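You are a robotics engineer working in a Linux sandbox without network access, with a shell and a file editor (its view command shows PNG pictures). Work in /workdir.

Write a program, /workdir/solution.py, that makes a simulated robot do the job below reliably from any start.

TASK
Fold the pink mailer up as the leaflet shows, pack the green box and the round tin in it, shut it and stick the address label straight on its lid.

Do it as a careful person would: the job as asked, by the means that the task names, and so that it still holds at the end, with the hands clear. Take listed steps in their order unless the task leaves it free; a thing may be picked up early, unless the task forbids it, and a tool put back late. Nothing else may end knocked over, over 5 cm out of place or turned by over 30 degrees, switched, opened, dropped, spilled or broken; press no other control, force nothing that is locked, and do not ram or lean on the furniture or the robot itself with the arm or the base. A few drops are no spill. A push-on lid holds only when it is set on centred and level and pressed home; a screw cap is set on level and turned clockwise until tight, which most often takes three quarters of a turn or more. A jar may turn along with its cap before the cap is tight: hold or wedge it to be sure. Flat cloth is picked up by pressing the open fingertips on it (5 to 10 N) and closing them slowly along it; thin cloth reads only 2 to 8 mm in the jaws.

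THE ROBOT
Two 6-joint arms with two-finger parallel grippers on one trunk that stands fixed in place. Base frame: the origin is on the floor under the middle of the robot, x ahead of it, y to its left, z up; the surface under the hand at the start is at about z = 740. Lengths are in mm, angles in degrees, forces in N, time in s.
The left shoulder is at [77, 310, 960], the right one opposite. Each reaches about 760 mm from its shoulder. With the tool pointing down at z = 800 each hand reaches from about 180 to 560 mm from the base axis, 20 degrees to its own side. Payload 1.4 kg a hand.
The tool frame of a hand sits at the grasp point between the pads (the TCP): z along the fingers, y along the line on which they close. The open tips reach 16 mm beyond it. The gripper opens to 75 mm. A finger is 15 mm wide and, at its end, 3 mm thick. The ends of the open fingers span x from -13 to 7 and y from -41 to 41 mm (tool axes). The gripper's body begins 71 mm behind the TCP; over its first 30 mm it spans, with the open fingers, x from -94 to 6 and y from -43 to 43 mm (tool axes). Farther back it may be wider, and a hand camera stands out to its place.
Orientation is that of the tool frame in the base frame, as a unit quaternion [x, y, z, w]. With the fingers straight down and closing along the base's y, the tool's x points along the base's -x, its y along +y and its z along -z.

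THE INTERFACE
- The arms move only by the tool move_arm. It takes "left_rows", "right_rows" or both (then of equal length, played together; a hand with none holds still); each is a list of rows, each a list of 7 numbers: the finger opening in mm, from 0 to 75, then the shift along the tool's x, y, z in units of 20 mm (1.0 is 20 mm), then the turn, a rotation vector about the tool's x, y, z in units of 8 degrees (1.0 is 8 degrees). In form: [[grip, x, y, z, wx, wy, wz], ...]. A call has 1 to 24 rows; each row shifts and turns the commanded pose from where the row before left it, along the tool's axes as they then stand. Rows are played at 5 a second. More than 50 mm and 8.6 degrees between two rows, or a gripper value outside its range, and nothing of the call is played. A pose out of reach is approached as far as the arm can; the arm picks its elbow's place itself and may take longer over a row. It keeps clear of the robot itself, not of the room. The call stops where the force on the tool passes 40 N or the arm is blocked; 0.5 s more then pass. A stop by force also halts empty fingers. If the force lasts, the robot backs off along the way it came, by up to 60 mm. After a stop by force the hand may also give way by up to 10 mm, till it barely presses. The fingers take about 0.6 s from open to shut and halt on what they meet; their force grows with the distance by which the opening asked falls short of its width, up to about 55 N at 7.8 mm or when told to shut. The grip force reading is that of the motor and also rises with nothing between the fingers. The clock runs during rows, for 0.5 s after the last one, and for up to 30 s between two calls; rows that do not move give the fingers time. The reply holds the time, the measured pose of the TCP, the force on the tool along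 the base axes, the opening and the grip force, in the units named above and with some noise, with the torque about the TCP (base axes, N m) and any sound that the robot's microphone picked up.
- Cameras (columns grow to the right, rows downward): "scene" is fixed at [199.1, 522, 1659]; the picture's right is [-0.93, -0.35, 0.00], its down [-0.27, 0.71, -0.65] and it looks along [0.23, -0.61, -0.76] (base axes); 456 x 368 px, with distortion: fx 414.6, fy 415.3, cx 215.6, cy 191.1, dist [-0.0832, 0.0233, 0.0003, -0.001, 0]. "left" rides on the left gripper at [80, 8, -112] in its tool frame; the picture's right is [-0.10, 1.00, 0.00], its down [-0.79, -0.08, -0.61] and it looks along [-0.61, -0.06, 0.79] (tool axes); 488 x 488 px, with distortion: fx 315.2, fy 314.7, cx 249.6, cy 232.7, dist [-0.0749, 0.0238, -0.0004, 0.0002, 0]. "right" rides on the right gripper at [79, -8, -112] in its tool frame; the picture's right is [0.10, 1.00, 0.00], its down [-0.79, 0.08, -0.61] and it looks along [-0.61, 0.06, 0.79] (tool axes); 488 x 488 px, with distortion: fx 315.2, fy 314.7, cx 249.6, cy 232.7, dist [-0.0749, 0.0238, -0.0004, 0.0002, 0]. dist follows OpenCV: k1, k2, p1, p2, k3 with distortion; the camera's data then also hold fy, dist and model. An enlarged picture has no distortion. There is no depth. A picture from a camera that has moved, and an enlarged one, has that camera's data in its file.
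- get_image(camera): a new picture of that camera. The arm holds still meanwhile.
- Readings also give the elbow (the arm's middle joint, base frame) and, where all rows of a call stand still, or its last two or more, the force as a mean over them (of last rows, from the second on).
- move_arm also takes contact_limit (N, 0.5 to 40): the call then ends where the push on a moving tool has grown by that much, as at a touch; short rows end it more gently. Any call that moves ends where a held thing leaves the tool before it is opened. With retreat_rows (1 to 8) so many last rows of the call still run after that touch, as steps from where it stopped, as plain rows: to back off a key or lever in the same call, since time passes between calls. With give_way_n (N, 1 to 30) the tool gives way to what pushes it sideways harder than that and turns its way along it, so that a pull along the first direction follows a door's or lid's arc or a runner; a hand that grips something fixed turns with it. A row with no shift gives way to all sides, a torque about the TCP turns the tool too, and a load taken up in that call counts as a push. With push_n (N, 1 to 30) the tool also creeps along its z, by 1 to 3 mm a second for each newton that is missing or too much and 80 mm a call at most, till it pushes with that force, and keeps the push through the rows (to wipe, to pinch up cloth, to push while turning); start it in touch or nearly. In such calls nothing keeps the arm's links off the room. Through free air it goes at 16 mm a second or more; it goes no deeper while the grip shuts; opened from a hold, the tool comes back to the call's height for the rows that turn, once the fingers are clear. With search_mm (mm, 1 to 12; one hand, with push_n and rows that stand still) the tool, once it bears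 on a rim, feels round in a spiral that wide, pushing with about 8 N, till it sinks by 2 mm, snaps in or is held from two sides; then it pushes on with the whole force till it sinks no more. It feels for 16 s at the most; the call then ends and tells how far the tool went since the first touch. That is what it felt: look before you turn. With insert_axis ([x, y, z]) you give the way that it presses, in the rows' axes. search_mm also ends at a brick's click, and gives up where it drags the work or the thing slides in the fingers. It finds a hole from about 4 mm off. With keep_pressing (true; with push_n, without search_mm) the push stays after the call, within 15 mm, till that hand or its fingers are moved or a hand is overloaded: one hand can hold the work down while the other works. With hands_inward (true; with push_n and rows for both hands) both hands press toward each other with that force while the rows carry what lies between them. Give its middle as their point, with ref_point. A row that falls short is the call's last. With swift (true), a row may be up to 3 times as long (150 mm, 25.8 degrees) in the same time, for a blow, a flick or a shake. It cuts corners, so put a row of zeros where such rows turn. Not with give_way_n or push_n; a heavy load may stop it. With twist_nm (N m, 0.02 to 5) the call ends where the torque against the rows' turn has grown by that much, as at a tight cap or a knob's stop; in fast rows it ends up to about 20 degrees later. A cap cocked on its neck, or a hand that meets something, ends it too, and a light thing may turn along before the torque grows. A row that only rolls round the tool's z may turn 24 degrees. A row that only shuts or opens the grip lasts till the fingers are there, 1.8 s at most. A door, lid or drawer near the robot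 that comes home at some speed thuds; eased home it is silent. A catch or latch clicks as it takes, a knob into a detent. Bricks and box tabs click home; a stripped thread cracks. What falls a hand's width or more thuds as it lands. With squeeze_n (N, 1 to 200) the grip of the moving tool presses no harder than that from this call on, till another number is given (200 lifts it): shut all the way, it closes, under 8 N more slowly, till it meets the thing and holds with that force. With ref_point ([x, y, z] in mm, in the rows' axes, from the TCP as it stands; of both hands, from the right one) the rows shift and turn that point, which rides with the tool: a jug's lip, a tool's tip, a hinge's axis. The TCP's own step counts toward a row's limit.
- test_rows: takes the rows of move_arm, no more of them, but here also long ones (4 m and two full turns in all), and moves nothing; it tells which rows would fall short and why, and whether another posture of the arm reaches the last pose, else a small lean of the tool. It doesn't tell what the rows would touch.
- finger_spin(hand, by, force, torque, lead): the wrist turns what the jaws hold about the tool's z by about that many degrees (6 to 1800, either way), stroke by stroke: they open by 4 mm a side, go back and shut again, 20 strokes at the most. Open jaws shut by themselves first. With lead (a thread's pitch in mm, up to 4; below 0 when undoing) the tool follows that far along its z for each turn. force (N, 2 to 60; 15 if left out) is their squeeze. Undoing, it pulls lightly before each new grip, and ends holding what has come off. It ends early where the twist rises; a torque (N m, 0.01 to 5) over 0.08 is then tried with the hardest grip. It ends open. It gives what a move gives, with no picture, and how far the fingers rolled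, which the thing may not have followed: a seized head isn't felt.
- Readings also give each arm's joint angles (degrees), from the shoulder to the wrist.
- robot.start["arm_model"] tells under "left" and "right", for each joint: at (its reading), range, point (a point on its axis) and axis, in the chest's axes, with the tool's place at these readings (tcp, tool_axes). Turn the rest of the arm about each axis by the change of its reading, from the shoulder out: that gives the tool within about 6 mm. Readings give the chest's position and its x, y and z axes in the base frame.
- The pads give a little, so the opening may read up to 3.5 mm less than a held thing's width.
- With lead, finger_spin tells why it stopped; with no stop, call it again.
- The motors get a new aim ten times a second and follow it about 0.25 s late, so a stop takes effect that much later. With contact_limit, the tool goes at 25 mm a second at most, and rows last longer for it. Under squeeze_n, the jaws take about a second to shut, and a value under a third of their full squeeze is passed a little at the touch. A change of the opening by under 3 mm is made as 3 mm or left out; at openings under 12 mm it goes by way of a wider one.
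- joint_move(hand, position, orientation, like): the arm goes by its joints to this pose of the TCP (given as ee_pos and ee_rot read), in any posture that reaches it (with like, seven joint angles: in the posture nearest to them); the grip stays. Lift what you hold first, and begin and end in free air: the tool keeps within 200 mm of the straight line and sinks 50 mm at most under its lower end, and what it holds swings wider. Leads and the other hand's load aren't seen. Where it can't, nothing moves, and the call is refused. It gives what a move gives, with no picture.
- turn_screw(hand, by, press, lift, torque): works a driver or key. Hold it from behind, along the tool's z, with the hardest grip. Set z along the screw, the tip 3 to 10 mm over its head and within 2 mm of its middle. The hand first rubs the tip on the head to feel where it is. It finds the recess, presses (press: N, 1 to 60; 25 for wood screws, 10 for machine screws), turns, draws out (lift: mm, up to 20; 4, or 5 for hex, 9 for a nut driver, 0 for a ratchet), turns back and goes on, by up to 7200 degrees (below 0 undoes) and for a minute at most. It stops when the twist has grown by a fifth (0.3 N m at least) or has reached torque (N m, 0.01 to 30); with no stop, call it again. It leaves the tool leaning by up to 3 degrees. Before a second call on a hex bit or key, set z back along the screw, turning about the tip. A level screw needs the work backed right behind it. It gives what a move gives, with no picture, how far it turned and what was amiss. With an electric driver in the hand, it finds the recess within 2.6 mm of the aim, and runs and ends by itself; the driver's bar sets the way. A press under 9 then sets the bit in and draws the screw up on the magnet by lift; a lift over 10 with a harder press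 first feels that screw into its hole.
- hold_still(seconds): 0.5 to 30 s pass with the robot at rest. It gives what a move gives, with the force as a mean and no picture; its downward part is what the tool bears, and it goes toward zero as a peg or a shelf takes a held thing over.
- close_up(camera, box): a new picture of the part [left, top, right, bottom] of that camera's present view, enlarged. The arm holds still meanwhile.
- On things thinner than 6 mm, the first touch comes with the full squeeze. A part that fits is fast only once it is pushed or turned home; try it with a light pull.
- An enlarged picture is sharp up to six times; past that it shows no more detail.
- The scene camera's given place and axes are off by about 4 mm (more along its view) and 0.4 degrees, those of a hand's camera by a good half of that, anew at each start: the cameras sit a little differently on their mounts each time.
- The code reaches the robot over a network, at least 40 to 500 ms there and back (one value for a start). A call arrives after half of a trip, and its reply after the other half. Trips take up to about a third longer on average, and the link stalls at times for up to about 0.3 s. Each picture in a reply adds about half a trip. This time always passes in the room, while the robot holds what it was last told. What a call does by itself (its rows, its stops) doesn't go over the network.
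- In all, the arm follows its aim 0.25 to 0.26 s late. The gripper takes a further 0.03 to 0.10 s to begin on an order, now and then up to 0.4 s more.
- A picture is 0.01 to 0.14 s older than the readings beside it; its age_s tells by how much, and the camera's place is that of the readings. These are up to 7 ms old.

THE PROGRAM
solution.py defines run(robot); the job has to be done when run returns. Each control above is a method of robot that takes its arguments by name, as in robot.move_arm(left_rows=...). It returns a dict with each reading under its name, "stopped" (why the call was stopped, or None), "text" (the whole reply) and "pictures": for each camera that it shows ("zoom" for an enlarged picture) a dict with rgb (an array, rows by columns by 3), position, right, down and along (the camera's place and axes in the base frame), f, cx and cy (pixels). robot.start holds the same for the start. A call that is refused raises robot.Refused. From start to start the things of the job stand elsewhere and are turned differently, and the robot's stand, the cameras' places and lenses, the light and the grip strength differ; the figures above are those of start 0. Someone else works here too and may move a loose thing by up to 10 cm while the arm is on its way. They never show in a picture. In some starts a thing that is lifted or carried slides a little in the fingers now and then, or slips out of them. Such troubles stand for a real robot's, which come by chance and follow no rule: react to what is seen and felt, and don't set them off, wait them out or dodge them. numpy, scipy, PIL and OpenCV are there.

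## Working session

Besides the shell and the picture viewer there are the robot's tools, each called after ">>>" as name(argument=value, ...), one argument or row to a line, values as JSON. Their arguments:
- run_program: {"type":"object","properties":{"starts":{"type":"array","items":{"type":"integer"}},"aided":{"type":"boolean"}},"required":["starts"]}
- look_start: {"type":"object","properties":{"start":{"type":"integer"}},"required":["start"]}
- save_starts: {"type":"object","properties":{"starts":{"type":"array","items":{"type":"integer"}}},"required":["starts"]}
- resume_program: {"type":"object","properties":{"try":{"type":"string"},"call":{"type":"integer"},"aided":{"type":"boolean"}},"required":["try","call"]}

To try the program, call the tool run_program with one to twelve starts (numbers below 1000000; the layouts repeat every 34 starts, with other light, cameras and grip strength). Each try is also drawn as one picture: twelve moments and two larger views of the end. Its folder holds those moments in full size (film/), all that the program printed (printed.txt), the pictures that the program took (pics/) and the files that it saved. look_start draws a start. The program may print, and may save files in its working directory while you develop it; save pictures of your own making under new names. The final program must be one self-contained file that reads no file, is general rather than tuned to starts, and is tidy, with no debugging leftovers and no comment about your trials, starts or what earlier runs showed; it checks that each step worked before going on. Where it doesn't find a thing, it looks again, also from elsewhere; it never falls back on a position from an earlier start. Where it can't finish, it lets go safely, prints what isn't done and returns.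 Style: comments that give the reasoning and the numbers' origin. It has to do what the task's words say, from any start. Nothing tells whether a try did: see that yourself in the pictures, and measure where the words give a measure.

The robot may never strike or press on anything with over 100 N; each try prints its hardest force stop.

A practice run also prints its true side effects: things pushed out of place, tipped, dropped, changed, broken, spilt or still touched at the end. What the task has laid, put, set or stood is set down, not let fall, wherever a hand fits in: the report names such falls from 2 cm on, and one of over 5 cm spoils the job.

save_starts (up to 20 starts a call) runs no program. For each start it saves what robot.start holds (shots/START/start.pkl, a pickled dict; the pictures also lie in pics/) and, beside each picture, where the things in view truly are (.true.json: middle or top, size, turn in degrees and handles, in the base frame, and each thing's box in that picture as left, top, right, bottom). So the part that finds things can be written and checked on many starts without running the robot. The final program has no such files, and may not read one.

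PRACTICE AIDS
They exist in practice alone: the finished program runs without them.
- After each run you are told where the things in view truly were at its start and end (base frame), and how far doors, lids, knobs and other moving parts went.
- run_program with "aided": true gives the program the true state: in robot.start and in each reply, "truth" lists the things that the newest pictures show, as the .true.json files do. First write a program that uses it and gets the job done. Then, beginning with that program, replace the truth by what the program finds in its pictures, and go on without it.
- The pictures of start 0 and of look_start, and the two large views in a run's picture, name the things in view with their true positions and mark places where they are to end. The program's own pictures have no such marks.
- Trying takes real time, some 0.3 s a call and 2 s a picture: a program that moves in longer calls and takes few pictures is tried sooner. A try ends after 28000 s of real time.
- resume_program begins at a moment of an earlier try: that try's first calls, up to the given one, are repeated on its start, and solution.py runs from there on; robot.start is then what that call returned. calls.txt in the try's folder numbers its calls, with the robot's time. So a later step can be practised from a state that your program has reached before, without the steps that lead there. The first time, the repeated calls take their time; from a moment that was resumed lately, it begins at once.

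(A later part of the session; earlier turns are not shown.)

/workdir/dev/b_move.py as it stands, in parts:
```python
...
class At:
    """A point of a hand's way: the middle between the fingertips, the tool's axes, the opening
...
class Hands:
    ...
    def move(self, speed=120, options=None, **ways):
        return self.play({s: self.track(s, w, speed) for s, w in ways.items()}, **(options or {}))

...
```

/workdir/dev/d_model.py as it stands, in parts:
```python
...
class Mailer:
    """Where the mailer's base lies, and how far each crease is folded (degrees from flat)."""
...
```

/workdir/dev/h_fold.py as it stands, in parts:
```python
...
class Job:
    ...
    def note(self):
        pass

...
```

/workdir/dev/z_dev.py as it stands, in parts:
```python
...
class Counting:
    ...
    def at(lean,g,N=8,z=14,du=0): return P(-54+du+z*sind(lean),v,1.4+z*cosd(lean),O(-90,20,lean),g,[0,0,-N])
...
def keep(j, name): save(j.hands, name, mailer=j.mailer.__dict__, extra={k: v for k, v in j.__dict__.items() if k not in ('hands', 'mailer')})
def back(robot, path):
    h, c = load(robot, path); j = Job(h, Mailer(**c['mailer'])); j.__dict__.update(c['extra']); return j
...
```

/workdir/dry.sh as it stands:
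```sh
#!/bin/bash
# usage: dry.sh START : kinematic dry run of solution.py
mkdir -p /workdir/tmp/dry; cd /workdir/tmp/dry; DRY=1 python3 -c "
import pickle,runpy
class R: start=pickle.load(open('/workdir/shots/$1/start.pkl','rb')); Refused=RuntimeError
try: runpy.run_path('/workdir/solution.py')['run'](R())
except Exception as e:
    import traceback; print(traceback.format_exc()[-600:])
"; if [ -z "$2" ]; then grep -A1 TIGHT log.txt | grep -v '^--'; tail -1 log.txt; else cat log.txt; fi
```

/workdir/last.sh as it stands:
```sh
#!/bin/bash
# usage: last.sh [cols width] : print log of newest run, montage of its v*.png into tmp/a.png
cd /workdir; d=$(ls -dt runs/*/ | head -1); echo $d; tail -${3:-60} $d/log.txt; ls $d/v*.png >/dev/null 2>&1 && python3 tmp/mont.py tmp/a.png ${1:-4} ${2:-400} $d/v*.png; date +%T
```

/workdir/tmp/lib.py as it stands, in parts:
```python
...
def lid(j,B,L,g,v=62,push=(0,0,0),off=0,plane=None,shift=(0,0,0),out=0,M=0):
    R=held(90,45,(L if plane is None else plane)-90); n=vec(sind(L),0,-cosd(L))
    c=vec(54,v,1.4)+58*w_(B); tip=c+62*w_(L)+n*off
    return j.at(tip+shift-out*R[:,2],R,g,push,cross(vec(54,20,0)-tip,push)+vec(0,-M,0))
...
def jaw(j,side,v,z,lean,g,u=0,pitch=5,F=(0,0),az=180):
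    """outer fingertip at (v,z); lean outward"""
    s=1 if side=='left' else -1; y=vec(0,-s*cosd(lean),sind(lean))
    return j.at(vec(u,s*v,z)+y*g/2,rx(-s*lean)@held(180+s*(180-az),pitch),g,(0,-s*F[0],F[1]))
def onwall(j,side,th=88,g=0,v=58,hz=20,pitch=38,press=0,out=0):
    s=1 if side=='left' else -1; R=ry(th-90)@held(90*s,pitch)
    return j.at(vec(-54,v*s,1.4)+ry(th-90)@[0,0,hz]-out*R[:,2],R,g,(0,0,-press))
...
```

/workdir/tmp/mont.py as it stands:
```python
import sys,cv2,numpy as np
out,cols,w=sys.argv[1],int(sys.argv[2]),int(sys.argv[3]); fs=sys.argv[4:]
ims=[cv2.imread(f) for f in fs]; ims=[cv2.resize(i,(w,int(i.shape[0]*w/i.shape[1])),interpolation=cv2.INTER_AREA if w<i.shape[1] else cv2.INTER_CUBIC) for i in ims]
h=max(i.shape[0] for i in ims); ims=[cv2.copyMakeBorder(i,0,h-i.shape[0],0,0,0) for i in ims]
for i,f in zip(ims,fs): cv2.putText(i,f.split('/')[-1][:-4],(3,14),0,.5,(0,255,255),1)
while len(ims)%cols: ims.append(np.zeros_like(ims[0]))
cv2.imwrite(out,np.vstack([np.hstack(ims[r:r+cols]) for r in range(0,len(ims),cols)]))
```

```bash
cd /workdir && cat dev/d_model.py dev/h_fold.py dev/z_dev.py
```

```text
CARD = 2.8  # thickness of the board
TABLE = 740.0


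def arc(u, v, radius, start, end, n):
    return [(u + radius * cosd(a), v + radius * sind(a)) for a in np.linspace(start, end, n)]


def both(half):
    return half + [(u, -v) for u, v in half[::-1]]


def blank():
    """The mailer's panels, measured on pictures of the flat blank: u runs towards the lid, v to the
    left, from the middle of the base. Each is (parent, point on its crease, way out, outline)."""
    panels = {
        "base": (None, (0, 0), (1, 0), both([(-54, 88.3), (54, 88.3)])),
        "front": ("base", (-54, 0), (-1, 0), both([(-111.5, 85.3), (-54, 85.3)])),
        "back": ("base", (54, 0), (1, 0), both([(54, 85.3), (111.8, 85.3)])),
        "lid": ("back", (112, 0), (1, 0), both([(112, 77.5), (216, 77.5)])),
        "tuck": ("lid", (216, 0), (1, 0), both([(216, 72.5)] + arc(250, 54, 18.5, 90, 0, 5))),
    }
    ear = [(57, 85.3), (57, 131), (61, 135), (94.5, 135), (108.5, 110.3), (110.3, 85.3)]
    wing = [(114, 77.5), (119, 92), (126, 102), (136, 110.5), (159, 126), (193, 126), (209, 77.5)]
    for side, s in (("left", 1), ("right", -1)):
        for name, parent, crease, outline in (
                ("front ear", "front", 85, [(-u, v) for u, v in ear]),
                ("back ear", "back", 85, ear),
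                ("wing", "lid", 77, wing),
                ("outer", "base", 88.3, [(-55.5, 88.3), (-55.5, 146.3), (55.5, 146.3), (55.5, 88.3)]),
                ("top", side + " outer", 146.3, [(-51.2, 146.3), (-51, 153.1), (51, 153.1), (51.2, 146.3)]),
                ("inner", side + " top", 153.1, [(-51, 153.1), (-48.4, 209.4), (48.4, 209.4), (51, 153.1)])):
            panels[f"{side} {name}"] = (parent, (0, s * crease), (0, s), [(u, s * v) for u, v in outline])
    for name, (parent, point, out, outline) in panels.items():
        outline = np.array(outline, float)
        area = np.sum(outline[:, 0] * np.roll(outline[:, 1], -1) - outline[:, 1] * np.roll(outline[:, 0], -1))
        outline = outline[::1 if area > 0 else -1]
        panels[name] = (parent, vec(*point, CARD / 2), vec(*out, 0), np.c_[outline, np.full(len(outline), CARD / 2)])
    return panels


PANELS = blank()


class Mailer:
    """Where the mailer's base lies, and how far each crease is folded (degrees from flat)."""

    def __init__(self, origin, R, folds=None):
        self.origin, self.R = np.array(origin, float), R
        self.folds = {name: 0.0 for name in PANELS} | (folds or {})

    def but(self, folds):
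        return Mailer(self.origin, self.R, self.folds | folds)

    def at(self, u, v, z):
        return self.origin + self.R @ [u, v, z]

    def frames(self):
        """For each panel (R, t), which take a point of the flat blank to where it now is."""
        out = {}
        for name, (parent, point, way, _) in PANELS.items():
            R, t = out.get(parent, (self.R, self.origin))
            folded = R @ turn(cross(way, UP) * self.folds[name])
            out[name] = folded, t + R @ point - folded @ point
        return out

    def gaps(self, spheres):
        """Each panel's least distance from the spheres."""
        out = {}
        for name, (R, t) in self.frames().items():
            outline = PANELS[name][3]
            normals = unit(cross(np.roll(outline, -1, 0) - outline, UP))
            p = (spheres[:, :3] - t) @ R
            beside = np.maximum((p @ normals.T - (outline * normals).sum(1)).max(1), 0)
            out[name] = (np.hypot(beside, p[:, 2] - CARD / 2) - spheres[:, 3]).min() - CARD / 2
        return out


def held(az, pitch=0.0, lean=0.0):
    """A hand's orientation in the mailer's axes: its camera's side faces the bearing az, its top
    is tipped by pitch towards that side, and the whole leans by lean towards az + 90."""
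    return rz(az) @ rx(-lean) @ ry(pitch) @ DOWN @ rz(180)


class Job:
    chunk = 99

    def __init__(self, hands, mailer):
        self.hands, self.mailer = hands, mailer

    def at(self, point, R=None, grip=None, push=(0, 0, 0), twist=(0, 0, 0)):
        """A way point given in the mailer's axes."""
        M = self.mailer.R
        return At(self.mailer.at(*point), None if R is None else M @ R, grip, M @ push, M @ twist)

    def pinch(self, side, panel, edge, bearing, az, pitch, lean=48, press=16, squeeze=5, shove=3, dwell=0):
        """Starts a crease with one hand. One fingertip presses the board inside the crease, the other
        squeezes the panel's edge (at `edge`, from the bearing `bearing`), and the hand leans over the
        first fingertip, so that friction lifts the edge. Tells whether the edge stayed in the jaws."""
        hands = self.hands
        hinge, out = PANELS[panel][1:3]
        axis, across = cross(out, UP), vec(cosd(bearing), sind(bearing), 0)
        start = self.mailer.folds[panel]
        if "top" in panel:
            start += self.mailer.folds[panel.replace("top", "inner")]
            hinge = hinge + 3.4 * out

        def rim(angle):
            return hinge + turn(axis * angle) @ (vec(*edge, CARD / 2) - hinge)

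        inner = vec(*rim(start)[:2], CARD) - 74.5 * across
        x = cross(UP, across)
        x *= np.sign(x @ [cosd(az), sind(az), 0])
        level = held(np.degrees(np.arctan2(x[1], x[0])), pitch)
        upright = turn(axis * -2) @ level
        above = rim(start)[2] - 0.3  # how far up the outer finger the edge lies
        middle = inner + 37.5 * across - [0, 0, 4]
        land = middle + 5 * across
        hands.move(**{side: [self.at(land + [0, 0, above + 30], turn(axis * -3) @ level, 75), self.at(land + [0, 0, 12])]},
                   options=dict(squeeze_n=200))
        slide = self.at(middle, push=-7 * across - 5 * UP)
        hold = -press * UP - shove * across
        down = self.at(middle, upright, 75, hold, cross(-25 * across, -press * UP))
        hands.move(**{side: [self.at(land - [0, 0, 2]), self.at(land, push=-5 * UP), slide, slide]}, speed=40)
        hands.move(**{side: [down]})
        hands.move(**{side: [At(down.tip, down.R, 45, down.push, down.twist)] * 2}, options=dict(squeeze_n=squeeze))
        way = []
        for angle in np.arange(start + 2, 135, 4.0):
            span = rim(angle) - inner
            flat = np.hypot(span @ out, span[2])
            tilt = np.degrees(np.arctan2(span[2], span @ out) - np.arcsin((above - 1.2) / flat))
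            if tilt > lean:
                break
            Q = turn(axis * tilt)
            width = span @ (Q @ across)
            middle = inner + Q @ across * width / 2
            lift = 2 * turn(axis * angle) @ UP
            way.append(self.at(middle - [0, 0, 2], Q @ upright, 30, hold, cross(inner - middle, hold) + cross(span, lift)))
        hands.move(**{side: way + [way[-1]] * int(5 * dwell)}, speed=40)
        self.note()
        caught = hands.width(side) > width - 14
        # Lean back the same way and let the card spring back between the fingers.
        width = hands.goal[side].grip = hands.width(side)
        back = [At(w.tip, w.R, width + (75 - width) * f, w.push, w.twist) for w, f in zip(way[::-2], np.linspace(0, 1, len(way[::-2])))]
        hands.move(**{side: back + [down, self.at(land + [0, 0, 6]), self.at((*land[:2], 60))]}, options=dict(squeeze_n=200))
        return caught

    def on_lid(self, back, lid, grip, out=0.0, push=(0, 0, 0)):
        """The left hand astride the lid, 72 mm above its crease, when the back wall and the lid
        stand at these angles to the table; drawn back along its fingers by `out`."""
        R = held(90, 45, lid - 90)
        point = vec(54 + 58 * cosd(back) + 72 * cosd(lid), 45, 1.4 + 58 * sind(back) + 72 * sind(lid))
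        return self.at(point - out * R[:, 2], R, grip, push)

    def on_front(self, angle, grip, press=0.0, v=-40, pitch=25):
        """The right hand's fingertips 14 mm above the front crease, the wall at this angle."""
        return self.at((-54 - 14 * cosd(angle), v, 1.4 + 14 * sind(angle)), held(-90, pitch, angle - 90), grip, (0, 0, -press))

    def note(self):
        pass

    def hold_base(self, side, u, v, pitch=15, press=22, grip=75):
        R = held(90 if side == "left" else -90, pitch)
        return [self.at((u, v, 60), R, grip), self.at((u, v, 12))], [self.at((u, v, -3)), self.at((u, v, -2), push=(0, 0, -press))]


# ---------------------------------------------------------------- development aids
import pickle, os, json, sys, traceback
np.set_printoptions(precision=1, suppress=True, linewidth=220)
_log = open('log.txt', 'w', buffering=1)
def log(*a): print(*a, file=_log)
SHORT = {'front wall':'F','back wall':'B','lid':'lid','tuck flap':'tuck'}
for _s in ('left','right'):
    for _n,_k in (('front ear','fe'),('back ear','be'),('outer wall','o'),('wall top','t'),('inner wall','i'),('lid wing','w')): SHORT[f'{_s} {_n}'] = _s[0].upper()+_k
def truth_line(r):
    out = []
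    for t in r.get('truth') or []:
        n = t['name']
        if n == 'pink mailer': out.insert(0, f"M{t['centre']} {t['yaw']+90} tilt {t['tilt']}")
        elif n[12:] in SHORT and n.startswith('pink') and abs(t['now']) > 0.6: out.append(f"{SHORT[n[12:]]}={t['now']:.0f}")
        elif n in ('green box','round tin','address label') and os.environ.get('ITEMS'): out.append(f"{n[:5]}{t['centre']} {t['yaw']} {t['tilt']}")
    return ' '.join(out)
class Counting:
    def __init__(s, robot, n=0): s._r = robot; s.n = n; s.start = robot.start; s.Refused = robot.Refused; s.truth = None
    def __getattr__(s, k):
        f = getattr(s._r, k)
        def g(**kw):
            r = f(**kw); s.n += 1
            if r.get('truth'): s.truth = r['truth']
            for line in r['text'].split('\n'):
                if k in ('move_arm','joint_move','hold_still') and not line.startswith(('t:','stops so far','left_','right_','left joints','right joints','chest')): log('    !', line[:230])
            return r
        return g
FRAME = [np.zeros(3), np.eye(3)]
def _trace(self, sides):
    o, M = FRAME
    for s in sides:
        p, Rr = self.pose(s); a = self.goal[s].tip
        log(f"#{self.robot.n} {self.reply['t']} {s[0].upper()} at {M.T@(p-o)} d {M.T@(p-a)} r {M.T@turn_of(Rr@self.goal[s].R.T)} F {M.T@self.force(s)}{' w %.1f g %.1f'%(self.width(s),self.reply[s+'_grip_force']) if self.width(s) else ''}", self.reply['stopped'] or '')
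Hands.trace = _trace
def shot(h, centre=None, half=200, cam='scene', tag=''):
    sc = h.robot.start.get('pictures', {}).get('scene') or SCENE[0]
    if cam == 'scene':
        d = np.array([sc['right'], sc['down'], sc['along']]) @ ((FRAME[0] + [0,0,40] if centre is None else centre) - sc['position'])
        x, y, w = sc['cx'] + sc['f']*d[0]/d[2], sc['cy'] + sc['f']*d[1]/d[2], sc['f']*half/d[2]
        r = h.robot.close_up(camera='scene', box=[max(0,x-w), max(0,y-w*.8), min(455,x+w), min(367,y+w*.8)]); p = r['pictures']['zoom']
    else:
        r = h.robot.get_image(camera=cam); p = r['pictures'][cam]
    cv2.imwrite(f'v{h.robot.n:03d}{tag}.png', p['rgb'][..., ::-1])
    log(f'#{h.robot.n} shot {tag}', truth_line(r))
    return r
SCENE = [None]
def cached(robot, n):
    h = Hands(Counting(robot)); c = pickle.load(open(f'/workdir/dev/cal{n}.pkl', 'rb'))
    for s in SIDES: h.arm[s].errors = c[s]
    FRAME[:] = c['frame']; SCENE[0] = robot.start['pictures']['scene']
    for s in SIDES: h.anchor(s)
    return h
def save(h, name, **extra):
    d = {k: v for k, v in h.__dict__.items() if k != 'robot'}
    d['arm'] = {s: a.__dict__ for s, a in h.arm.items()}; d['goal'] = {s: a.__dict__ for s, a in h.goal.items()}
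    pickle.dump(dict(h=d, frame=FRAME, scene=SCENE[0], n=h.robot.n, **extra), open(name + '.pkl', 'wb')); log('SAVED', name, 'call', h.robot.n)
def load(robot, path):
    c = pickle.load(open('/workdir/runs/' + path + '.pkl', 'rb')); h = Hands.__new__(Hands); h.__dict__.update(c['h']); h.robot = Counting(robot, c['n'])
    h.arm = {}; h.goal = {s: At(**d) for s, d in c['h']['goal'].items()}
    for s in SIDES: h.arm[s] = Arm.__new__(Arm); h.arm[s].__dict__.update(c['h']['arm'][s])
    FRAME[:] = c['frame']; SCENE[0] = c['scene']
    return h, c
def W(u, v, z): return FRAME[0] + FRAME[1] @ [u, v, z]
def A(z, x): return FRAME[1] @ axes(z, x)
TABLE = 740.0
OBST = {'feeder': Block(vec(443,-295,0)+rz(-103)@[0,43,0], -103, (118,120,76)), 'label': Block((443,-295), -103, (60,80,76))}
_play = Hands.play
def play_checked(self, tracks, **options):
    n = max(len(t) for t in tracks.values()); worst = [99, 99, 999]; near = {}
    for k in sorted(set(range(0, n, 2)) | {n-1}):
        st = {s: (tracks[s][min(k, len(tracks[s])-1)] if s in tracks else (self.aim[s], self.joints(s), self.goal[s])) for s in SIDES}
        S = {s: arm_spheres(self.arm[s], st[s][0], st[s][2].grip, real=False) for s in SIDES}
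        worst[0] = min(worst[0], *[body_gap(S[s]) for s in tracks]); worst[1] = min(worst[1], sphere_gap(S['left'], S['right']))
        S = {s: arm_spheres(self.arm[s], st[s][1], st[s][2].grip) for s in SIDES}; worst[2] = min(worst[2], sphere_gap(S['left'], S['right']))
    for k in sorted(set(range(0, n, 2)) | {n-1}):
        for s in tracks:
            t = tracks[s][min(k, len(tracks[s])-1)]; S = arm_spheres(self.arm[s], t[1], t[2].grip)
            for name, b in OBST.items(): near[name] = min(near.get(name, 99), b.gap(S))
    if any(v < 10 for v in near.values()): log('    TIGHT', *[f'{k} {v:.0f}' for k, v in near.items() if v < 10])
    if worst[0] < 14 or worst[1] < 12 or worst[2] < 25: log('    TIGHT body %.0f arms %.0f real %.0f' % tuple(worst))
    if DRY:
        for s in tracks:
            self.aim[s], q, self.goal[s] = tracks[s][-1]; self.reply = dict(self.reply); self.reply[s+'_joint angles'] = np.insert(q, 2, 0)
        self.robot.n += 1; log('#%d' % self.robot.n, *[f'{s[0]} {FRAME[1].T@(self.goal[s].tip-FRAME[0])} q {self.aim[s].round()}' for s in tracks]); return None
    return _play(self, tracks, **options)
Hands.play = play_checked
DRY = bool(os.environ.get('DRY'))
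if DRY:
    def shot(*a, **k): pass
    def _anchor(self, side): self.aim[side] = self.joints(side); self.goal[side] = At(*self.pose(side), self.goal[side].grip)
    Hands.anchor = _anchor
def P(u, v, z, R=None, g=None, f=(0,0,0), t=(0,0,0)): return At(W(u,v,z), R, g, FRAME[1] @ np.array(f, float), FRAME[1] @ np.array(t, float))
def tipshot(h, side, half=60, tag=''):
    if DRY: return
    r = h.robot.close_up(camera=side, box=[249-half, 185-half, 249+half, 185+half]); cv2.imwrite(f'v{h.robot.n:03d}{tag}.png', r['pictures']['zoom']['rgb'][..., ::-1]); log(f'#{h.robot.n} shot', truth_line(r))
def park(s): return At(vec(250, 430 if s=='left' else -480, 950), DOWN, 75)
def peek(h, tag=''):
    if DRY: return
    r = h.robot.close_up(camera='scene', box=_box(h, 170)); cv2.imwrite(f'v{h.robot.n:03d}{tag}.png', r['pictures']['zoom']['rgb'][..., ::-1]); log(f'#{h.robot.n}   >>', truth_line(r))
def _box(h, half):
    sc = SCENE[0]; d = np.array([sc['right'], sc['down'], sc['along']]) @ (FRAME[0] + [0,0,40] - sc['position'])
    x, y, w = sc['cx'] + sc['f']*d[0]/d[2], sc['cy'] + sc['f']*d[1]/d[2], sc['f']*half/d[2]
    return [max(0,x-w), max(0,y-w*.8), min(455,x+w), min(367,y+w*.8)]
def O(az, pitch=0, lean=0):
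    """camera side at azimuth az (mailer frame); pitch: top towards camera side; lean: top towards az+90"""
    return FRAME[1] @ rz(az) @ rx(-lean) @ ry(pitch) @ np.diag([1., -1, -1])
def T(h, name): return next((t for t in h.robot.truth if t['name'] == ('pink mailer ' + name).strip()), None)
def sync(h):
    if DRY: return
    peek(h); m = T(h, ''); yaw = m['yaw'] + 90
    for a, b in (('left inner wall', 'right inner wall'), ('left back ear', 'right back ear'), ('left front ear', 'right front ear')):
        if T(h, a) and T(h, b):
            d = np.subtract(T(h, a)['centre'], T(h, b)['centre']); y2 = np.degrees(np.arctan2(-d[0], d[1]))
            if abs(y2 - yaw) < 0.9: yaw = y2; break
    FRAME[:] = [vec(*m['centre'][:2], 740), rz(yaw)]
def pinch(h, side, H, out, L, th0, lean, az, pitch=0, d=None, N=24, squeeze=14, show=True, hover=20):
    """H: hinge point (u,v); out: azimuth of flap"""
    o = vec(cosd(out), sind(out), 0); H = vec(*H, 1.4)
    d = 70 - L*cosd(th0) if d is None else d
    I = H - d*o + [0,0,1.4]; s = max(L*sind(th0) - 1.4, -2.5) + 1.4
    sg = np.sign(-o @ [cosd(az+90), sind(az+90), 0])
    def st(th, g, n, lift=1):
        E = H + L*(cosd(th)*o + sind(th)*UP); D = np.linalg.norm(E-I)
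        phi = np.degrees(np.arctan2((E-I)[2], (E-I)@o) - np.arcsin(min(s/D,.98))); y = cosd(phi)*o + sind(phi)*UP
        mid = I + y*np.sqrt(max(D*D - s*s,1))/2
        return phi, P(*mid, O(az, pitch, sg*phi), g, [0,0,-n], cross(I-mid, [0,0,-n]) + lift*cross(E-I, 2*(cosd(th)*UP - sind(th)*o)))
    R = O(az, pitch, -sg*1.5); m = I + 37.5*o
    h.move(**{side: [P(*m[:2], L*sind(th0)+hover, R, 75), P(*m[:2], 10)]}, options=dict(squeeze_n=200))
    h.move(**{side: [P(*m[:2], 2), P(*m[:2], 2, f=[0,0,-N], t=cross(-25*o, [0,0,-N]))]}, speed=40)
    g = h.goal[side]
    h.move(**{side: [At(g.tip, g.R, 0, g.push, g.twist)]*5}, options=dict(squeeze_n=squeeze))
    way = []
    for th in np.arange(th0+2, 135, 4.):
        phi, at = st(th, 0, N)
        if phi > lean: break
        way.append(at)
    log('   to theta', th-4)
    h.move(**{side: way}, speed=40)
    if show: peek(h)
    g = way[-1]
    h.move(**{side: [At(g.tip, g.R, 75, g.push, g.twist)]*2 + [At(g.tip + [0,0,3], g.R), P(*m[:2], 65, R)]}, options=dict(squeeze_n=200))

NAMES = {'front':'front wall','back':'back wall','lid':'lid','tuck':'tuck flap'}
for _s in SIDES:
    for _a,_b in (('front ear','front ear'),('back ear','back ear'),('outer','outer wall'),('top','wall top'),('inner','inner wall'),('wing','lid wing')): NAMES[f'{_s} {_a}'] = f'{_s} {_b}'
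def check(h, side, at, m, q=None):
    """offline: reach and gaps of one pose"""
    q, mar = h.arm[side].solve(at.tip - TIP*at.R[:,2], at.R, h.aim[side] if q is None else q)
    S = arm_spheres(h.arm[side], q, at.grip or 0); g = m.gaps(S)
    return q, S, f"q{q.round()} mar {mar:.0f} body {body_gap(S):.0f} table {(S[:,2]-S[:,3]).min()-740:.0f} " + ' '.join(f'{k}:{v:.0f}' for k, v in g.items() if v < 6)
def front(h, v=-30, keep=True):
    th = 0
    for k in range(2):
        pinch(h,'right',(-54,v),180,57.5,th,48,-90,8,show=False); sync(h)
        th = (20+15*k) if DRY else T(h,'front wall')['now']
    def at(lean,g,N=8,z=14,du=0): return P(-54+du+z*sind(lean),v,1.4+z*cosd(lean),O(-90,20,lean),g,[0,0,-N])
    h.move(right=[P(-76,v,50,O(-90,20,0),75),P(-76,v,3),P(-76,v,3,f=[0,0,-12])],speed=80)
    h.move(right=[P(-66,v,3,g=35,f=[0,0,-12]),P(-56,v,3,g=10,f=[0,0,-12]),at(0,12,0),at(0,0,0),at(0,0,0)],options=dict(squeeze_n=50),speed=50)
    h.move(right=[at(46,0,8)],speed=50); peek(h)
    h.move(right=[at(0,0,3)],speed=50); peek(h)
def _look(self):
    h = self.hands
    if not DRY:
        sync(h); folds = dict(self.mailer.folds)
        for k, n in NAMES.items():
            if T(h, n): folds[k] = T(h, n)['now']
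        self.mailer = Mailer(FRAME[0], FRAME[1], folds)
    else: FRAME[:] = self.mailer.origin, self.mailer.R
Job.look = _look
Job.note = lambda self: peek(self.hands)
def job(robot, n=5):
    h = cached(robot, n); return Job(h, Mailer(*FRAME))
def keep(j, name): save(j.hands, name, mailer=j.mailer.__dict__, extra={k: v for k, v in j.__dict__.items() if k not in ('hands', 'mailer')})
def back(robot, path):
    h, c = load(robot, path); j = Job(h, Mailer(**c['mailer'])); j.__dict__.update(c['extra']); return j
def expect(j, **f):
    if DRY: j.mailer = j.mailer.but({k.replace('_', ' '): v for k, v in f.items()})

def gaps(j, side, ats, folds={}):
    q = j.hands.aim[side]
    for at in ats:
        q, S, t = check(j.hands, side, at, j.mailer.but(folds), q); log('   chk', t)

def touch(j, m=None, tag=''):
    """non-fingertip parts near the mailer"""
    h = j.hands; m = m or j.mailer
    for s in SIDES:
        S = arm_spheres(h.arm[s], h.joints(s), h.goal[s].grip); H = hand_spheres(h.goal[s].grip)
        body = np.r_[H[:, 2] < -25, np.ones(len(S) - len(H), bool)]
        g = {k: v for k, v in m.gaps(S[body]).items() if v < 2 and not (k == 'front' and v > -3 and h.goal[s].grip < 3)}; t = (S[body, 2] - S[body, 3]).min() - 740
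        if g or t < 10: log(f'    NEAR{tag} {s[0].upper()}', ' '.join(f'{k}:{v:.0f}' for k, v in g.items()), f'table {t:.0f}' if t < 10 else '')
def true_mailer(j):
    h = j.hands; folds = dict(j.mailer.folds); m = T(h, '')
    for k, n in NAMES.items():
        if T(h, n): folds[k] = T(h, n)['now']
    if not T(h, 'back wall') and T(h, 'lid') and m:
        d = rz(-m['yaw'] - 90) @ (np.subtract(T(h, 'lid')['centre'], m['centre'])); folds['back'] = np.degrees(np.arctan2(d[2], d[0] - 54)) - folds['lid'] * 0.47
    return Mailer(vec(*m['centre'][:2], 740), rz(m['yaw'] + 90), folds) if m else j.mailer.but(folds)
def _note(self, **f):
    expect(self, **f)
    if DRY: touch(self)
    else: peek(self.hands); touch(self, true_mailer(self))
Job.note = _note
def _look(self):
    h = self.hands
    if not DRY:
        peek(h); m = true_mailer(self); FRAME[:] = m.origin, m.R; self.mailer = m
    else: FRAME[:] = self.mailer.origin, self.mailer.R
Job.look = _look
def away(s): return At(vec(130, 560 if s=='left' else -560, 990), rz(60 if s=='left' else -60) @ DOWN, 75)
def w_(a): return vec(cosd(a), 0, sind(a))
```

>>> resume_program(
  try="runs/043_start5",
  call=155,
  aided=true,
)

```text
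start 5: the program ran to its end; ended at 321 s after 23 calls; force stops 0; side effects: mo mailer front is still touched; mo mailer right inner is still touched; picture: runs/044_start5/film.png
truly, at the start (base frame, mm): pink mailer middle [338.0, -79.0, 741.0], turned -88.0 degrees; green box middle [502.0, 187.0, 749.0], turned -137.0 degrees; pink mailer inside top [342.0, -79.0, 743.0], turned -88.0 degrees; round tin middle [325.0, 218.0, 748.0], turned -100.0 degrees; address label middle [443.0, -295.0, 815.0], turned -103.0 degrees; pink mailer left front ear middle [252.0, 26.0, 741.0], turned to -0.0 degrees (shut 90.0, open 0.0); pink mailer left wall top middle [332.0, 70.0, 741.0], turned to 0.0 degrees (shut 90.0, open 0.0); pink mailer left inner wall middle [331.0, 102.0, 741.0], turned to 0.0 degrees (shut 90.0, open 0.0); pink mailer left outer wall middle [333.0, 38.0, 741.0], turned to -0.0 degrees (shut 90.0, open 0.0); pink mailer right front ear middle [260.0, -191.0, 741.0], turned to -0.0 degrees (shut 90.0, open 0.0); pink mailer right outer wall middle [342.0, -197.0, 741.0], turned to -0.0 degrees (shut 90.0, open 0.0); pink mailer front wall middle [255.0, -82.0, 741.0], turned to 0.0 degrees (shut 90.0, open 0.0); pink mailer right wall top middle [343.0, -229.0, 741.0], turned to 0.0 degrees (shut 90.0, open 0.0); pink mailer left back ear middle [415.0, 32.0, 741.0], turned to 0.0 degrees (shut 90.0, open 0.0); pink mailer right inner wall middle [344.0, -261.0, 741.0], turned to 0.0 degrees (shut 90.0, open 0.0); pink mailer right back ear middle [423.0, -185.0, 741.0], turned to 0.0 degrees (shut 90.0, open 0.0)
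truly, at the end (base frame, mm): pink mailer middle [316.0, -24.0, 742.0], turned -88.0 degrees; green box middle [502.0, 187.0, 749.0], turned -137.0 degrees; pink mailer inside top [320.0, -24.0, 743.0], turned -88.0 degrees; round tin middle [324.0, 224.0, 749.0], turned -104.0 degrees; address label middle [443.0, -295.0, 815.0], turned -103.0 degrees; pink mailer right inner wall middle [321.0, -132.0, 815.0], turned to 68.8 degrees (shut 90.0, open 0.0); pink mailer left front ear middle [258.0, 83.0, 769.0], turned to -1.2 degrees (shut 90.0, open 0.0); pink mailer front wall middle [263.0, -26.0, 770.0], turned to 90.0 degrees (shut 90.0, open 0.0); pink mailer right wall top middle [322.0, -149.0, 791.0], turned to 10.7 degrees (shut 90.0, open 0.0); pink mailer right front ear middle [289.0, -108.0, 769.0], turned to 95.0 degrees (shut 90.0, open 0.0); pink mailer left outer wall middle [312.0, 94.0, 742.0], turned to 0.3 degrees (shut 90.0, open 0.0); pink mailer right outer wall middle [321.0, -130.0, 765.0], turned to 52.1 degrees (shut 90.0, open 0.0); pink mailer right back ear middle [365.0, -108.0, 777.0], turned to 86.5 degrees (shut 90.0, open 0.0); pink mailer left wall top middle [310.0, 126.0, 742.0], turned to 0.8 degrees (shut 90.0, open 0.0); pink mailer right lid wing middle [424.0, -118.0, 841.0], turned to 0.0 degrees (shut 90.0, open 0.0); pink mailer left back ear middle [377.0, 87.0, 767.0], turned to 4.5 degrees (shut 90.0, open 0.0)
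truly, parts that move: pink mailer left front ear turns from 90 (shut) to 0 (open) degrees: -0 at the start, -1.3 to -0 on the way, -1.2 at the end; pink mailer left wall top turns from 90 (shut) to 0 (open) degrees: 0 at the start, 0 to 0.9 on the way, 0.8 at the end; pink mailer left inner wall turns from 90 (shut) to 0 (open) degrees: 0 at the start, 0 to 0.4 on the way, 0.4 at the end; pink mailer left outer wall turns from 90 (shut) to 0 (open) degrees: -0 at the start, -0 to 0.6 on the way, 0.3 at the end; pink mailer right front ear turns from 90 (shut) to 0 (open) degrees: -0 at the start, -0 to 160.5 on the way, 95 at the end; pink mailer right outer wall turns from 90 (shut) to 0 (open) degrees: -0 at the start, -0.2 to 90.5 on the way, 52.1 at the end; pink mailer front wall turns from 90 (shut) to 0 (open) degrees: 0 at the start, 0 to 90.8 on the way, 90 at the end; pink mailer right wall top turns from 90 (shut) to 0 (open) degrees: 0 at the start, 0 to 27.5 on the way, 10.7 at the end
```

```bash
cd /workdir && ./last.sh 5 320 200
```

```text
runs/044_start5/
#156 293.2 R at [ -1.5 -82.2  87.1] d [-1.5  2.8 -2.9] r [0.1 0.1 0.4] F [-0.4  0.2 -2.7] w 40.3 g 0.0 
#157   >> M[317.0, -22.0, 742.0] 3.0 tilt 0 Lfe=-1 F=90 Rfe=86 Rbe=84 Lt=1 Ri=45 Lbe=4
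    TIGHT label 4
#158 296.2 R at [ -12.3 -175.6   24. ] d [2.7 0.5 2. ] r [-0.1 -0.7  0.3] F [-0.4 -0.6  2.1] w 37.3 g 0.0 
#159   >> M[317.0, -22.0, 742.0] 3.0 tilt 0 Ri=45 Lfe=-1 F=90 Rfe=86 Lt=1 Rbe=84 Lbe=4 B=63
    NEAR L left front ear:-1 
    TIGHT label 6
    TIGHT body 43 arms 24 real 24
#160 300.1 R at [-13.5 -75.9  94.7] d [1.5 1.2 0.7] r [ 0.1 -0.9  0.1] F [-3.6 -8.5 -0.5] w 2.1 g 50.8 
#161   >> M[317.0, -23.0, 742.0] 3.0 tilt 1 Ri=22 Lfe=-1 F=91 Ro=90 Rfe=90 Rbe=90 Lt=1 Lbe=4
    NEAR L left front ear:-1 
#163 308.9 R at [ -15.6 -133.9  123.7] d [-0.6  2.6 -2.1] r [-0.4 -0.2  0.2] F [-1.9  0.3 -1.9] w 30.2 g 0.1 
#164   >> M[317.0, -23.0, 742.0] 3.0 tilt 0 Lfe=-1 Ri=38 F=90 Rt=1 Lt=1 Ro=49 Rfe=90 Lbe=4 Rbe=86
SAVED s0 call 164
#165 311.5 R at [  -4.  -112.7   60.8] d [4.  2.6 3.5] r [ 1.  -0.8  0.4] F [ 4.9 -1.4 -1.6] w 49.8 g 0.0 
#166   >> M[317.0, -23.0, 742.0] 2.0 tilt 0 Rt=5 Ri=59 Lfe=-1 Ro=74 Rfe=90 F=90 Rbe=86 Lt=1 Lbe=4
    NEAR L left front ear:-2 
#167 313.1 R at [ -7.7 -68.2  61.7] d [0.3 2.6 1. ] r [ 1.2 -0.2  0.4] F [ 0.4 -4.6  0.2] w 50.1 g 1.1 
#168   >> M[317.0, -23.0, 741.0] 2.0 tilt 0 Rt=8 Ri=67 Lfe=-1 Ro=90 Rfe=93 Rbe=91 F=90 Lt=1 B=63 Lbe=4
    NEAR L left front ear:-2 
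SAVED s1 call 168
#169 314.6 R at [ -7.5 -66.2  50.4] d [0.5 2.6 2.4] r [ 0.6 -0.5  0.8] F [-4.1 -5.9  1. ] w 47.1 g 0.5 
#170   >> M[317.0, -23.0, 742.0] 2.0 tilt 0 Ri=91 Rt=11 Lfe=-1 Ro=90 Rfe=94 Rbe=91 F=90 Lt=1 B=63 Lbe=4
    NEAR L left front ear:-2 
#171 316.0 R at [ -8.1 -71.7  33.4] d [-0.1  0.3  1.4] r [ 0.3 -0.   0.4] F [-4.  -3.3  2.8] w 36.7 g 1.3 
#172   >> M[317.0, -23.0, 741.0] 2.0 tilt 0 Ri=122 Rt=12 Ro=90 Rfe=94 Lfe=-1 Rbe=90 F=90 Lt=1 B=63 Lbe=4
    NEAR L left front ear:-2 
SAVED s2 call 172
#173 317.6 R at [ -7.1 -75.2  32.7] d [ 0.9  5.8 12.7] r [ 0.9  0.3 -0.4] F [-4.5 -4.9 10.9] w 27.9 g 46.0 
#174   >> M[317.0, -23.0, 741.0] 3.0 tilt 0 Ri=121 Rt=22 Ro=90 Rfe=95 Lfe=-1 Rbe=90 F=90 Lt=1 B=63 Lbe=4
    NEAR L left front ear:-1 
SAVED s3 call 174
#175 318.9 R at [ -6.6 -77.6  32.8] d [ 1.4  7.4 14.8] r [ 1.3  0.1 -0.8] F [ 0.2  0.5 13.8] w 25.7 g 45.2 
#176   >> M[317.0, -23.0, 741.0] 3.0 tilt 0 Ri=118 Rt=28 Ro=90 Rfe=95 Lfe=-1 Rbe=90 F=90 Lt=1 B=63 Lbe=4
    NEAR L left front ear:-1 
SAVED s4 call 176
#177 321.0 R at [ -9.1 -80.9  85.9] d [-1.1  4.1 -4.1] r [0.5 0.1 0. ] F [-0.1 -0.2 -1.6] w 39.5 g 0.1 
#178   >> M[316.0, -24.0, 742.0] 2.0 tilt 0 Ri=69 Lfe=-1 F=90 Rt=11 Rfe=95 Ro=52 Rbe=86 Lt=1 Lbe=4
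SAVED s5 call 178
15:10:28
```

View /workdir/tmp/a.png

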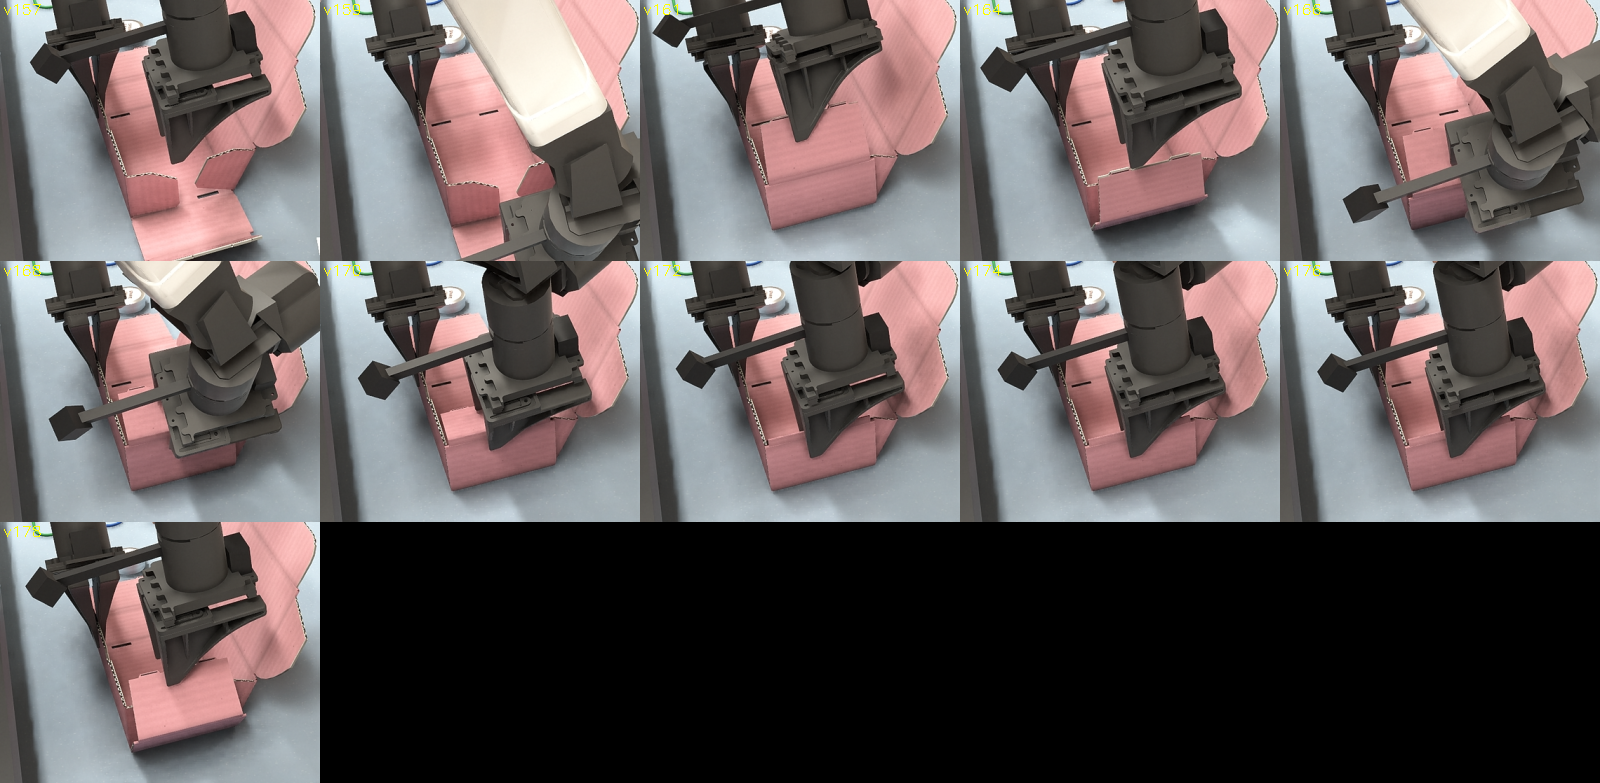

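```bash
cd /workdir && ls runs | tail -15; for r in 033 034 039 041 042 043; do echo "== $r"; sed -n '/^def run/,$p' runs/${r}_start5/solution.py; done; grep -n "def rear" -A8 runs/033_start5/solution.py
```

```text
030_start5
031_start5
032_start5
033_start5
034_start5
035_start5
036_start5
037_start5
038_start5
039_start5
040_start5
041_start5
042_start5
043_start5
044_start5
== 033
def run(robot):
    j=job(robot); h=j.hands
    a,b=j.hold_base('right',-20,-65,pitch=30)
    h.move(right=a[:1],left=[j.at((70,140,120),held(90,5),75)])
    h.move(right=a[1:]); h.move(right=b,speed=40)
    j.pinch('left','back',(41,79),(109.7,97),90,3,lean=44); expect(j,back=10); j.look(); keep(j,'s0')
    B0=j.mailer.folds['back']; s0=144*sind(B0)
    w=rear(j,B0,B0,s0,88,75,121,32,gap=7)
    h.move(left=[At(w.tip+[0,0,60],w.R,75),At(w.tip+[0,0,12])]); h.move(left=[At(w.tip-[0,0,3]),At(w.tip-[0,0,1])],speed=40); j.note()
    h.move(left=[rear(j,B0,B0,s0-2,88,75,121,32,f=1.5)],speed=40); j.note(); keep(j,'s1')
    def P_(B):
        fl=22*min(B-B0,33)/33+0.16*max(B-B0-33,0)
        return rear(j,B,B+fl,np.interp(B,[B0,B0+5,30,55],[s0-2,s0+3,s0+5,32]),88,np.interp(B,[35,65],[75,45]),np.interp(B,[20,50],[121,100]),np.interp(B,[20,50],[32,45]),f=1.5)
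    for lo,hi in ((B0+2,26),(28,47),(50,71)):
        h.move(left=[P_(B) for B in np.arange(lo,hi,4.)],speed=60); j.note()
    keep(j,'s2')
== 034
def run(robot):
    j=back(robot,'033_start5/s2'); h=j.hands
    h.move(left=[lid(j,88,97,45,100,(-1,0,0),-21,90),lid(j,88,97,45,62,(-1,0,0),-21,90)],speed=60); j.note()
    h.move(left=[lid(j,90,93,20,62,off=-8)]+[lid(j,90,92,0)]*4,speed=60); j.note()
    h.move(left=[lid(j,90,90,0,push=(-1,0,-9),M=130)],speed=60); j.note()
    h.move(right=[At(h.pose('right')[0]+[0,0,3]),j.at((-20,-70,50)),j.at((-20,-230,140))]); j.note(); keep(j,'s0')
    h.move(left=[lid(j,B,B,0,push=(0,0,-9),M=130+(B-90)*2) for B in (100,110,120)],speed=60); j.note()
    h.move(left=[lid(j,B,B,0,push=(0,0,-10),M=130+(B-90)*3) for B in (130,138)],speed=60); j.note()
    h.move(left=[lid(j,B,B,0,push=(0,0,-(B-70)/7),M=(B-80)*3) for B in (125,110,95)],speed=60); j.note()
    h.move(left=[lid(j,88,88,0,shift=(25,0,0))],speed=60); j.note(); keep(j,'s1')
    h.move(left=[lid(j,88,88,50,shift=(25,0,0))]*3+[lid(j,88,88,50,shift=(25,0,0),out=100)]); j.look(); keep(j,'s2')
== 039
def run(robot):
    j=back(robot,'034_start5/s0'); h=j.hands
    sh=(35,20,0)
    h.move(left=[lid(j,90,90,0,shift=(0,0,2)),lid(j,90,90,0,shift=(35,20,2)),lid(j,90,90,0,push=(0,0,-9),M=130,shift=sh)],speed=80); j.note()
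    h.move(left=[lid(j,B,B,0,push=(0,0,-9),M=130+(B-90)*4,shift=sh) for B in (100,110,120,130,140)],speed=80); j.note()
    wait(h,14); j.note()
    h.move(left=[lid(j,B,B,0,push=(0,0,-(B-70)/7),M=(B-80)*3,shift=sh) for B in (125,110,95)]+[lid(j,85,85,0,shift=(25,20,0))],speed=80)
    h.move(left=[lid(j,85,85,50,shift=(25,20,0))]*3+[lid(j,85,85,50,shift=(25,20,0),out=100)]); expect(j,back=79); 
    if DRY: j.mailer.origin+=[20,20,0]
    j.look(); keep(j,'s0')
    a,b=j.hold_base('left',22,58,pitch=42,grip=38)
    h.move(left=[j.at((22,200,170),held(90,42),38),j.at((22,110,110))]+a,right=[j.at((-79,-65,90),held(-90,10),75)]); h.move(left=b,speed=40); j.note()
    j.pinch('right','front',(-41.5,-60),(-111.5,-60),-90,12,lean=34); expect(j,front=13); j.look(); keep(j,'s1')
    F0=j.mailer.folds['front']; s0=57.5*sind(F0)
    w=fr(j,F0,s0,-12,50,0,gap=7)
    h.move(right=[At(w.tip+[0,0,45],w.R,50),At(w.tip+[0,0,10])]); h.move(right=[At(w.tip-[0,0,1]),At(w.tip+[0,0,1])],speed=40)
    def P_(t): return fr(j,t,np.interp(t,[F0,40,90],[s0+1,16,15]),np.interp(t,[30,80,135],[-12,0,10]),np.interp(t,[40,90],[50,30]),np.interp(t,[F0,50,90,135],[1.5,4.5,5.5,7]))
    for lo,hi in ((F0,36),(40,56),(60,76),(80,101),(105,141)):
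        ts=np.arange(lo,hi,5.); h.move(right=[P_(t) for t in ts],speed=60); log('cmd',ts[-1]); j.note(front=ts[-1])
    wait(h,14); j.note()
    h.move(right=[P_(t) for t in (125,110)]+[fr(j,t,15,0,30,0) for t in (95,80,70)],speed=60)
    h.move(right=[At(h.goal['right'].tip+[0,0,50])]); expect(j,front=79); j.look(); keep(j,'s2')
== 041
def run(robot):
    j=back(robot,'039_start5/s1'); h=j.hands
    for k in range(2):
        ok=j.pinch('right','front',(-111.5,-68),180,-90,14,lean=32,dwell=2); expect(j,front=13); j.look(); log('caught',ok)
        if ok: break
    keep(j,'s0')
    if not ok: return
    F0=j.mailer.folds['front']; s0=57.5*sind(F0)
    w=fr(j,F0,s0,-12,50,0,gap=7)
    h.move(right=[At(w.tip+[0,0,45],w.R,50),At(w.tip+[0,0,10])]); h.move(right=[At(w.tip-[0,0,1]),At(w.tip+[0,0,1])],speed=40)
    def P_(t): return fr(j,t,np.interp(t,[F0,40,90],[s0+1,16,15]),np.interp(t,[30,80,135],[-12,0,10]),np.interp(t,[40,90],[50,30]),np.interp(t,[F0,50,90,135],[1.5,4,5,6]))
    for lo,hi in ((F0,36),(40,56),(60,76),(80,101),(105,141)):
        ts=np.arange(lo,hi,5.); h.move(right=[P_(t) for t in ts],speed=60); log('cmd',ts[-1]); j.note(front=ts[-1])
    wait(h,12); j.note()
    h.move(right=[P_(t) for t in (125,110)]+[fr(j,t,15,0,30,0) for t in (95,80,70)],speed=60)
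    h.move(right=[At(h.goal['right'].tip+[0,0,50])]); expect(j,front=79); j.look(); keep(j,'s1')
== 042
def run(robot):
    j=back(robot,'041_start5/s1'); h=j.hands
    one(j,'front',35)
    go=carry(j,(310,-35),v=-50); unhold(j,'left'); go(); j.look(); hold(j,'left'); j.look(); keep(j,'moved')
    h.move(right=[j.at((-30,-150,110),held(-90,40),0)])
    one(j,'back',48)
== 043
def run(robot):
    j=back(robot,'042_start5/back'); h=j.hands
    unhold(j,'left'); grab(j,'left'); j.mailer=j.mailer.but({'front':88}); j.look()
    wall='front'; n='right front ear'; E=lambda e,F,gap=0: ear(j,'right',wall,e,F,gap=gap,pitch=32,hz=14)
    w=E(8,0,gap=9); out=j.mailer.R@vec(0,-35,25)
    h.move(right=[At(w.tip+out+[0,0,50],w.R,0),At(w.tip+out),w]); j.note()
    for es in ((15,30,45),(60,75,90),(105,120,135,145)):
        h.move(right=[E(e,np.interp(e,[0,40,135],[0.5,1.5,2])) for e in es],speed=60); log('cmd',es[-1]); j.note(**{n:es[-1]})
    wait(h,8)
    h.move(right=[E(e,0) for e in (120,100,80,65)]+[j.at((0,-140,45)),j.at((-20,-140,100))],speed=80); expect(j,**{n:85}); j.look(); keep(j,'s0')
    h.move(right=[j.at((-25,-172,100),held(180,5),75)])
    for k in range(3):
        ok=j.pinch('right','right top',(-25,-209.4),-90,180,3,lean=32); expect(j,right_inner=16); j.look(); log('caught',ok)
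        if ok or DRY: ok=True; break
    keep(j,'s1')
    if not ok: return
    S=lambda v,z,f=0,lean=40,g=0,az=160: jaw(j,'right',v,z,lean,g,F=(f,0),az=az,u=-15)
    h.move(right=[S(222,70,lean=20),S(222,20),S(220,4)]); j.note()
    h.move(right=[S(195,5,1),S(170,18,2),S(140,40,2.5)],speed=60); j.note(right_outer=40)
    h.move(right=[S(112,52,3,az=170),S(93,56,3,az=180)],speed=60); j.note(right_outer=88); keep(j,'s2')
    S=lambda v,z,lean,g,f=(0,0): jaw(j,'right',v,z,lean,g,F=f,u=0)
    h.move(right=[S(91,57,38,20,(3,0)),S(91,56,35,45,(3,0))],speed=40); j.note(right_top=30,right_inner=30)
    h.move(right=[S(91,42,15,46,(3,-2))],speed=40); j.note(right_top=50,right_inner=50)
    h.move(right=[S(91,32,0,38,(1,-3))],speed=40); j.note(right_top=68,right_inner=68)
    h.move(right=[S(91,24,0,26,(0,-3)),S(90,20,0,18,(0,-2))],speed=40); j.note(right_top=85,right_inner=85); keep(j,'s3')
    h.move(right=[S(90,18,0,10,(0,-2))]+[j.at((0,-85,18),grip=0,push=(0,0,-3))]*3,speed=40); j.note(); keep(j,'s4')
    h.move(right=[j.at((0,-85,18),grip=40)]*3+[j.at((0,-85,90))]); j.look()
634:def rear(j,B,L,s,plane,g,v,p,f=0,gap=0,d=86):
635-    R=held(90,p,plane-90); up=w_(plane); n=vec(sind(plane),0,-cosd(plane))
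636-    e=vec(54,v,1.4)+58*w_(B)+d*w_(L)
637-    return j.at(e+n*(gap-g/2)-up*s,R,g,(-f,0,0))
638-def run(robot):
639-    j=job(robot); h=j.hands
640-    a,b=j.hold_base('right',-20,-65,pitch=30)
641-    h.move(right=a[:1],left=[j.at((70,140,120),held(90,5),75)])
642-    h.move(right=a[1:]); h.move(right=b,speed=40)
```

```bash
cd /workdir && cat tmp/lib.py - <<'E' | ./mk.sh
def run(robot):
    j=back(robot,'044_start5/s2'); h=j.hands
    S=lambda v,z,lean,g,f=(0,0),p=24: jaw(j,'right',v,z,lean,g,F=f,u=-8,pitch=p)
    j.mailer=Mailer(j.mailer.origin+[36,0,0],j.mailer.R,j.mailer.folds)
    h.move(left=[onwall(j,'left',88,0)]*2,right=[S(91,34,0,38,(0,-2),p=5)]*2,speed=50)
    h.move(right=[S(91,34,0,38,(0,-3))],speed=50); j.note()
    h.move(left=[onwall(j,'left',84,30)]*3+[onwall(j,'left',84,30,out=90)]); j.look(); keep(j,'s0')
    B=63
    h.move(left=[At(lid(j,B,B,40,out=150).tip+j.mailer.R@[-40,0,0],None,40),lid(j,B,B,40,out=110),lid(j,B,B,40)]); j.note()
    h.move(left=[lid(j,B,B,0)]*4+[lid(j,75,72,0),lid(j,91,84,0)],speed=60); j.note(back=90,lid=-6); keep(j,'s1')
    h.move(right=[S(91,24,0,26,(0,-3)),S(90,20,0,18,(0,-2))],speed=40); j.note(right_top=85,right_inner=85); keep(j,'s3')
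    h.move(right=[S(90,18,0,10,(0,-2))]+[j.at((-8,-85,18),grip=0,push=(0,0,-3))]*2,speed=40); j.note(); keep(j,'s4')
    h.move(right=[j.at((-8,-85,18),grip=40)]*2+[j.at((-8,-85,90))]); j.look(); keep(j,'s5')
E
./dry.sh 5 all
```

```text
,0,0],None,40),lid(j,B,B,40,out=110),lid(j,B,B,40)]); j.note()
    ~~~~~~^^^^^^^^^^^^^^^^^^^^^^^^^^^^^^^^^^^^^^^^^^^^^^^^^^^^^^^^^^^^^^^^^^^^^^^^^^^^^^^^^^^^^^^^^^^^^^^^^^^^^^^
  File "/workdir/solution.py", line 240, in move
    return self.play({s: self.track(s, w, speed) for s, w in ways.items()}, **(options or {}))
                         ~~~~~~~~~~^^^^^^^^^^^^^
  File "/workdir/solution.py", line 207, in track
    raise Failed(f"the {side} arm cannot reach {np.round(at.tip)} ({np.round(q)})")
<run_path>.Failed: the left arm cannot reach [489. 124. 918.] ([  9.  63.  28. 100.  41. -71.])

#173 l [-18.7  56.1  21.4] q [ 43.  19. 142. -16.  65. -35.] r [ 28.  -73.9  34. ] q [ 36.  33. 106.  34.  97.  30.]
#174 r [ 28.  -73.9  34. ] q [ 42.  22. 126.  12. 109.  34.]
    NEAR L front:-3 left front ear:-3 
#175 l [-27.6 111.5  91.8] q [ 37.  -7. 147.   4.  65. -42.]
SAVED s0 call 175
```

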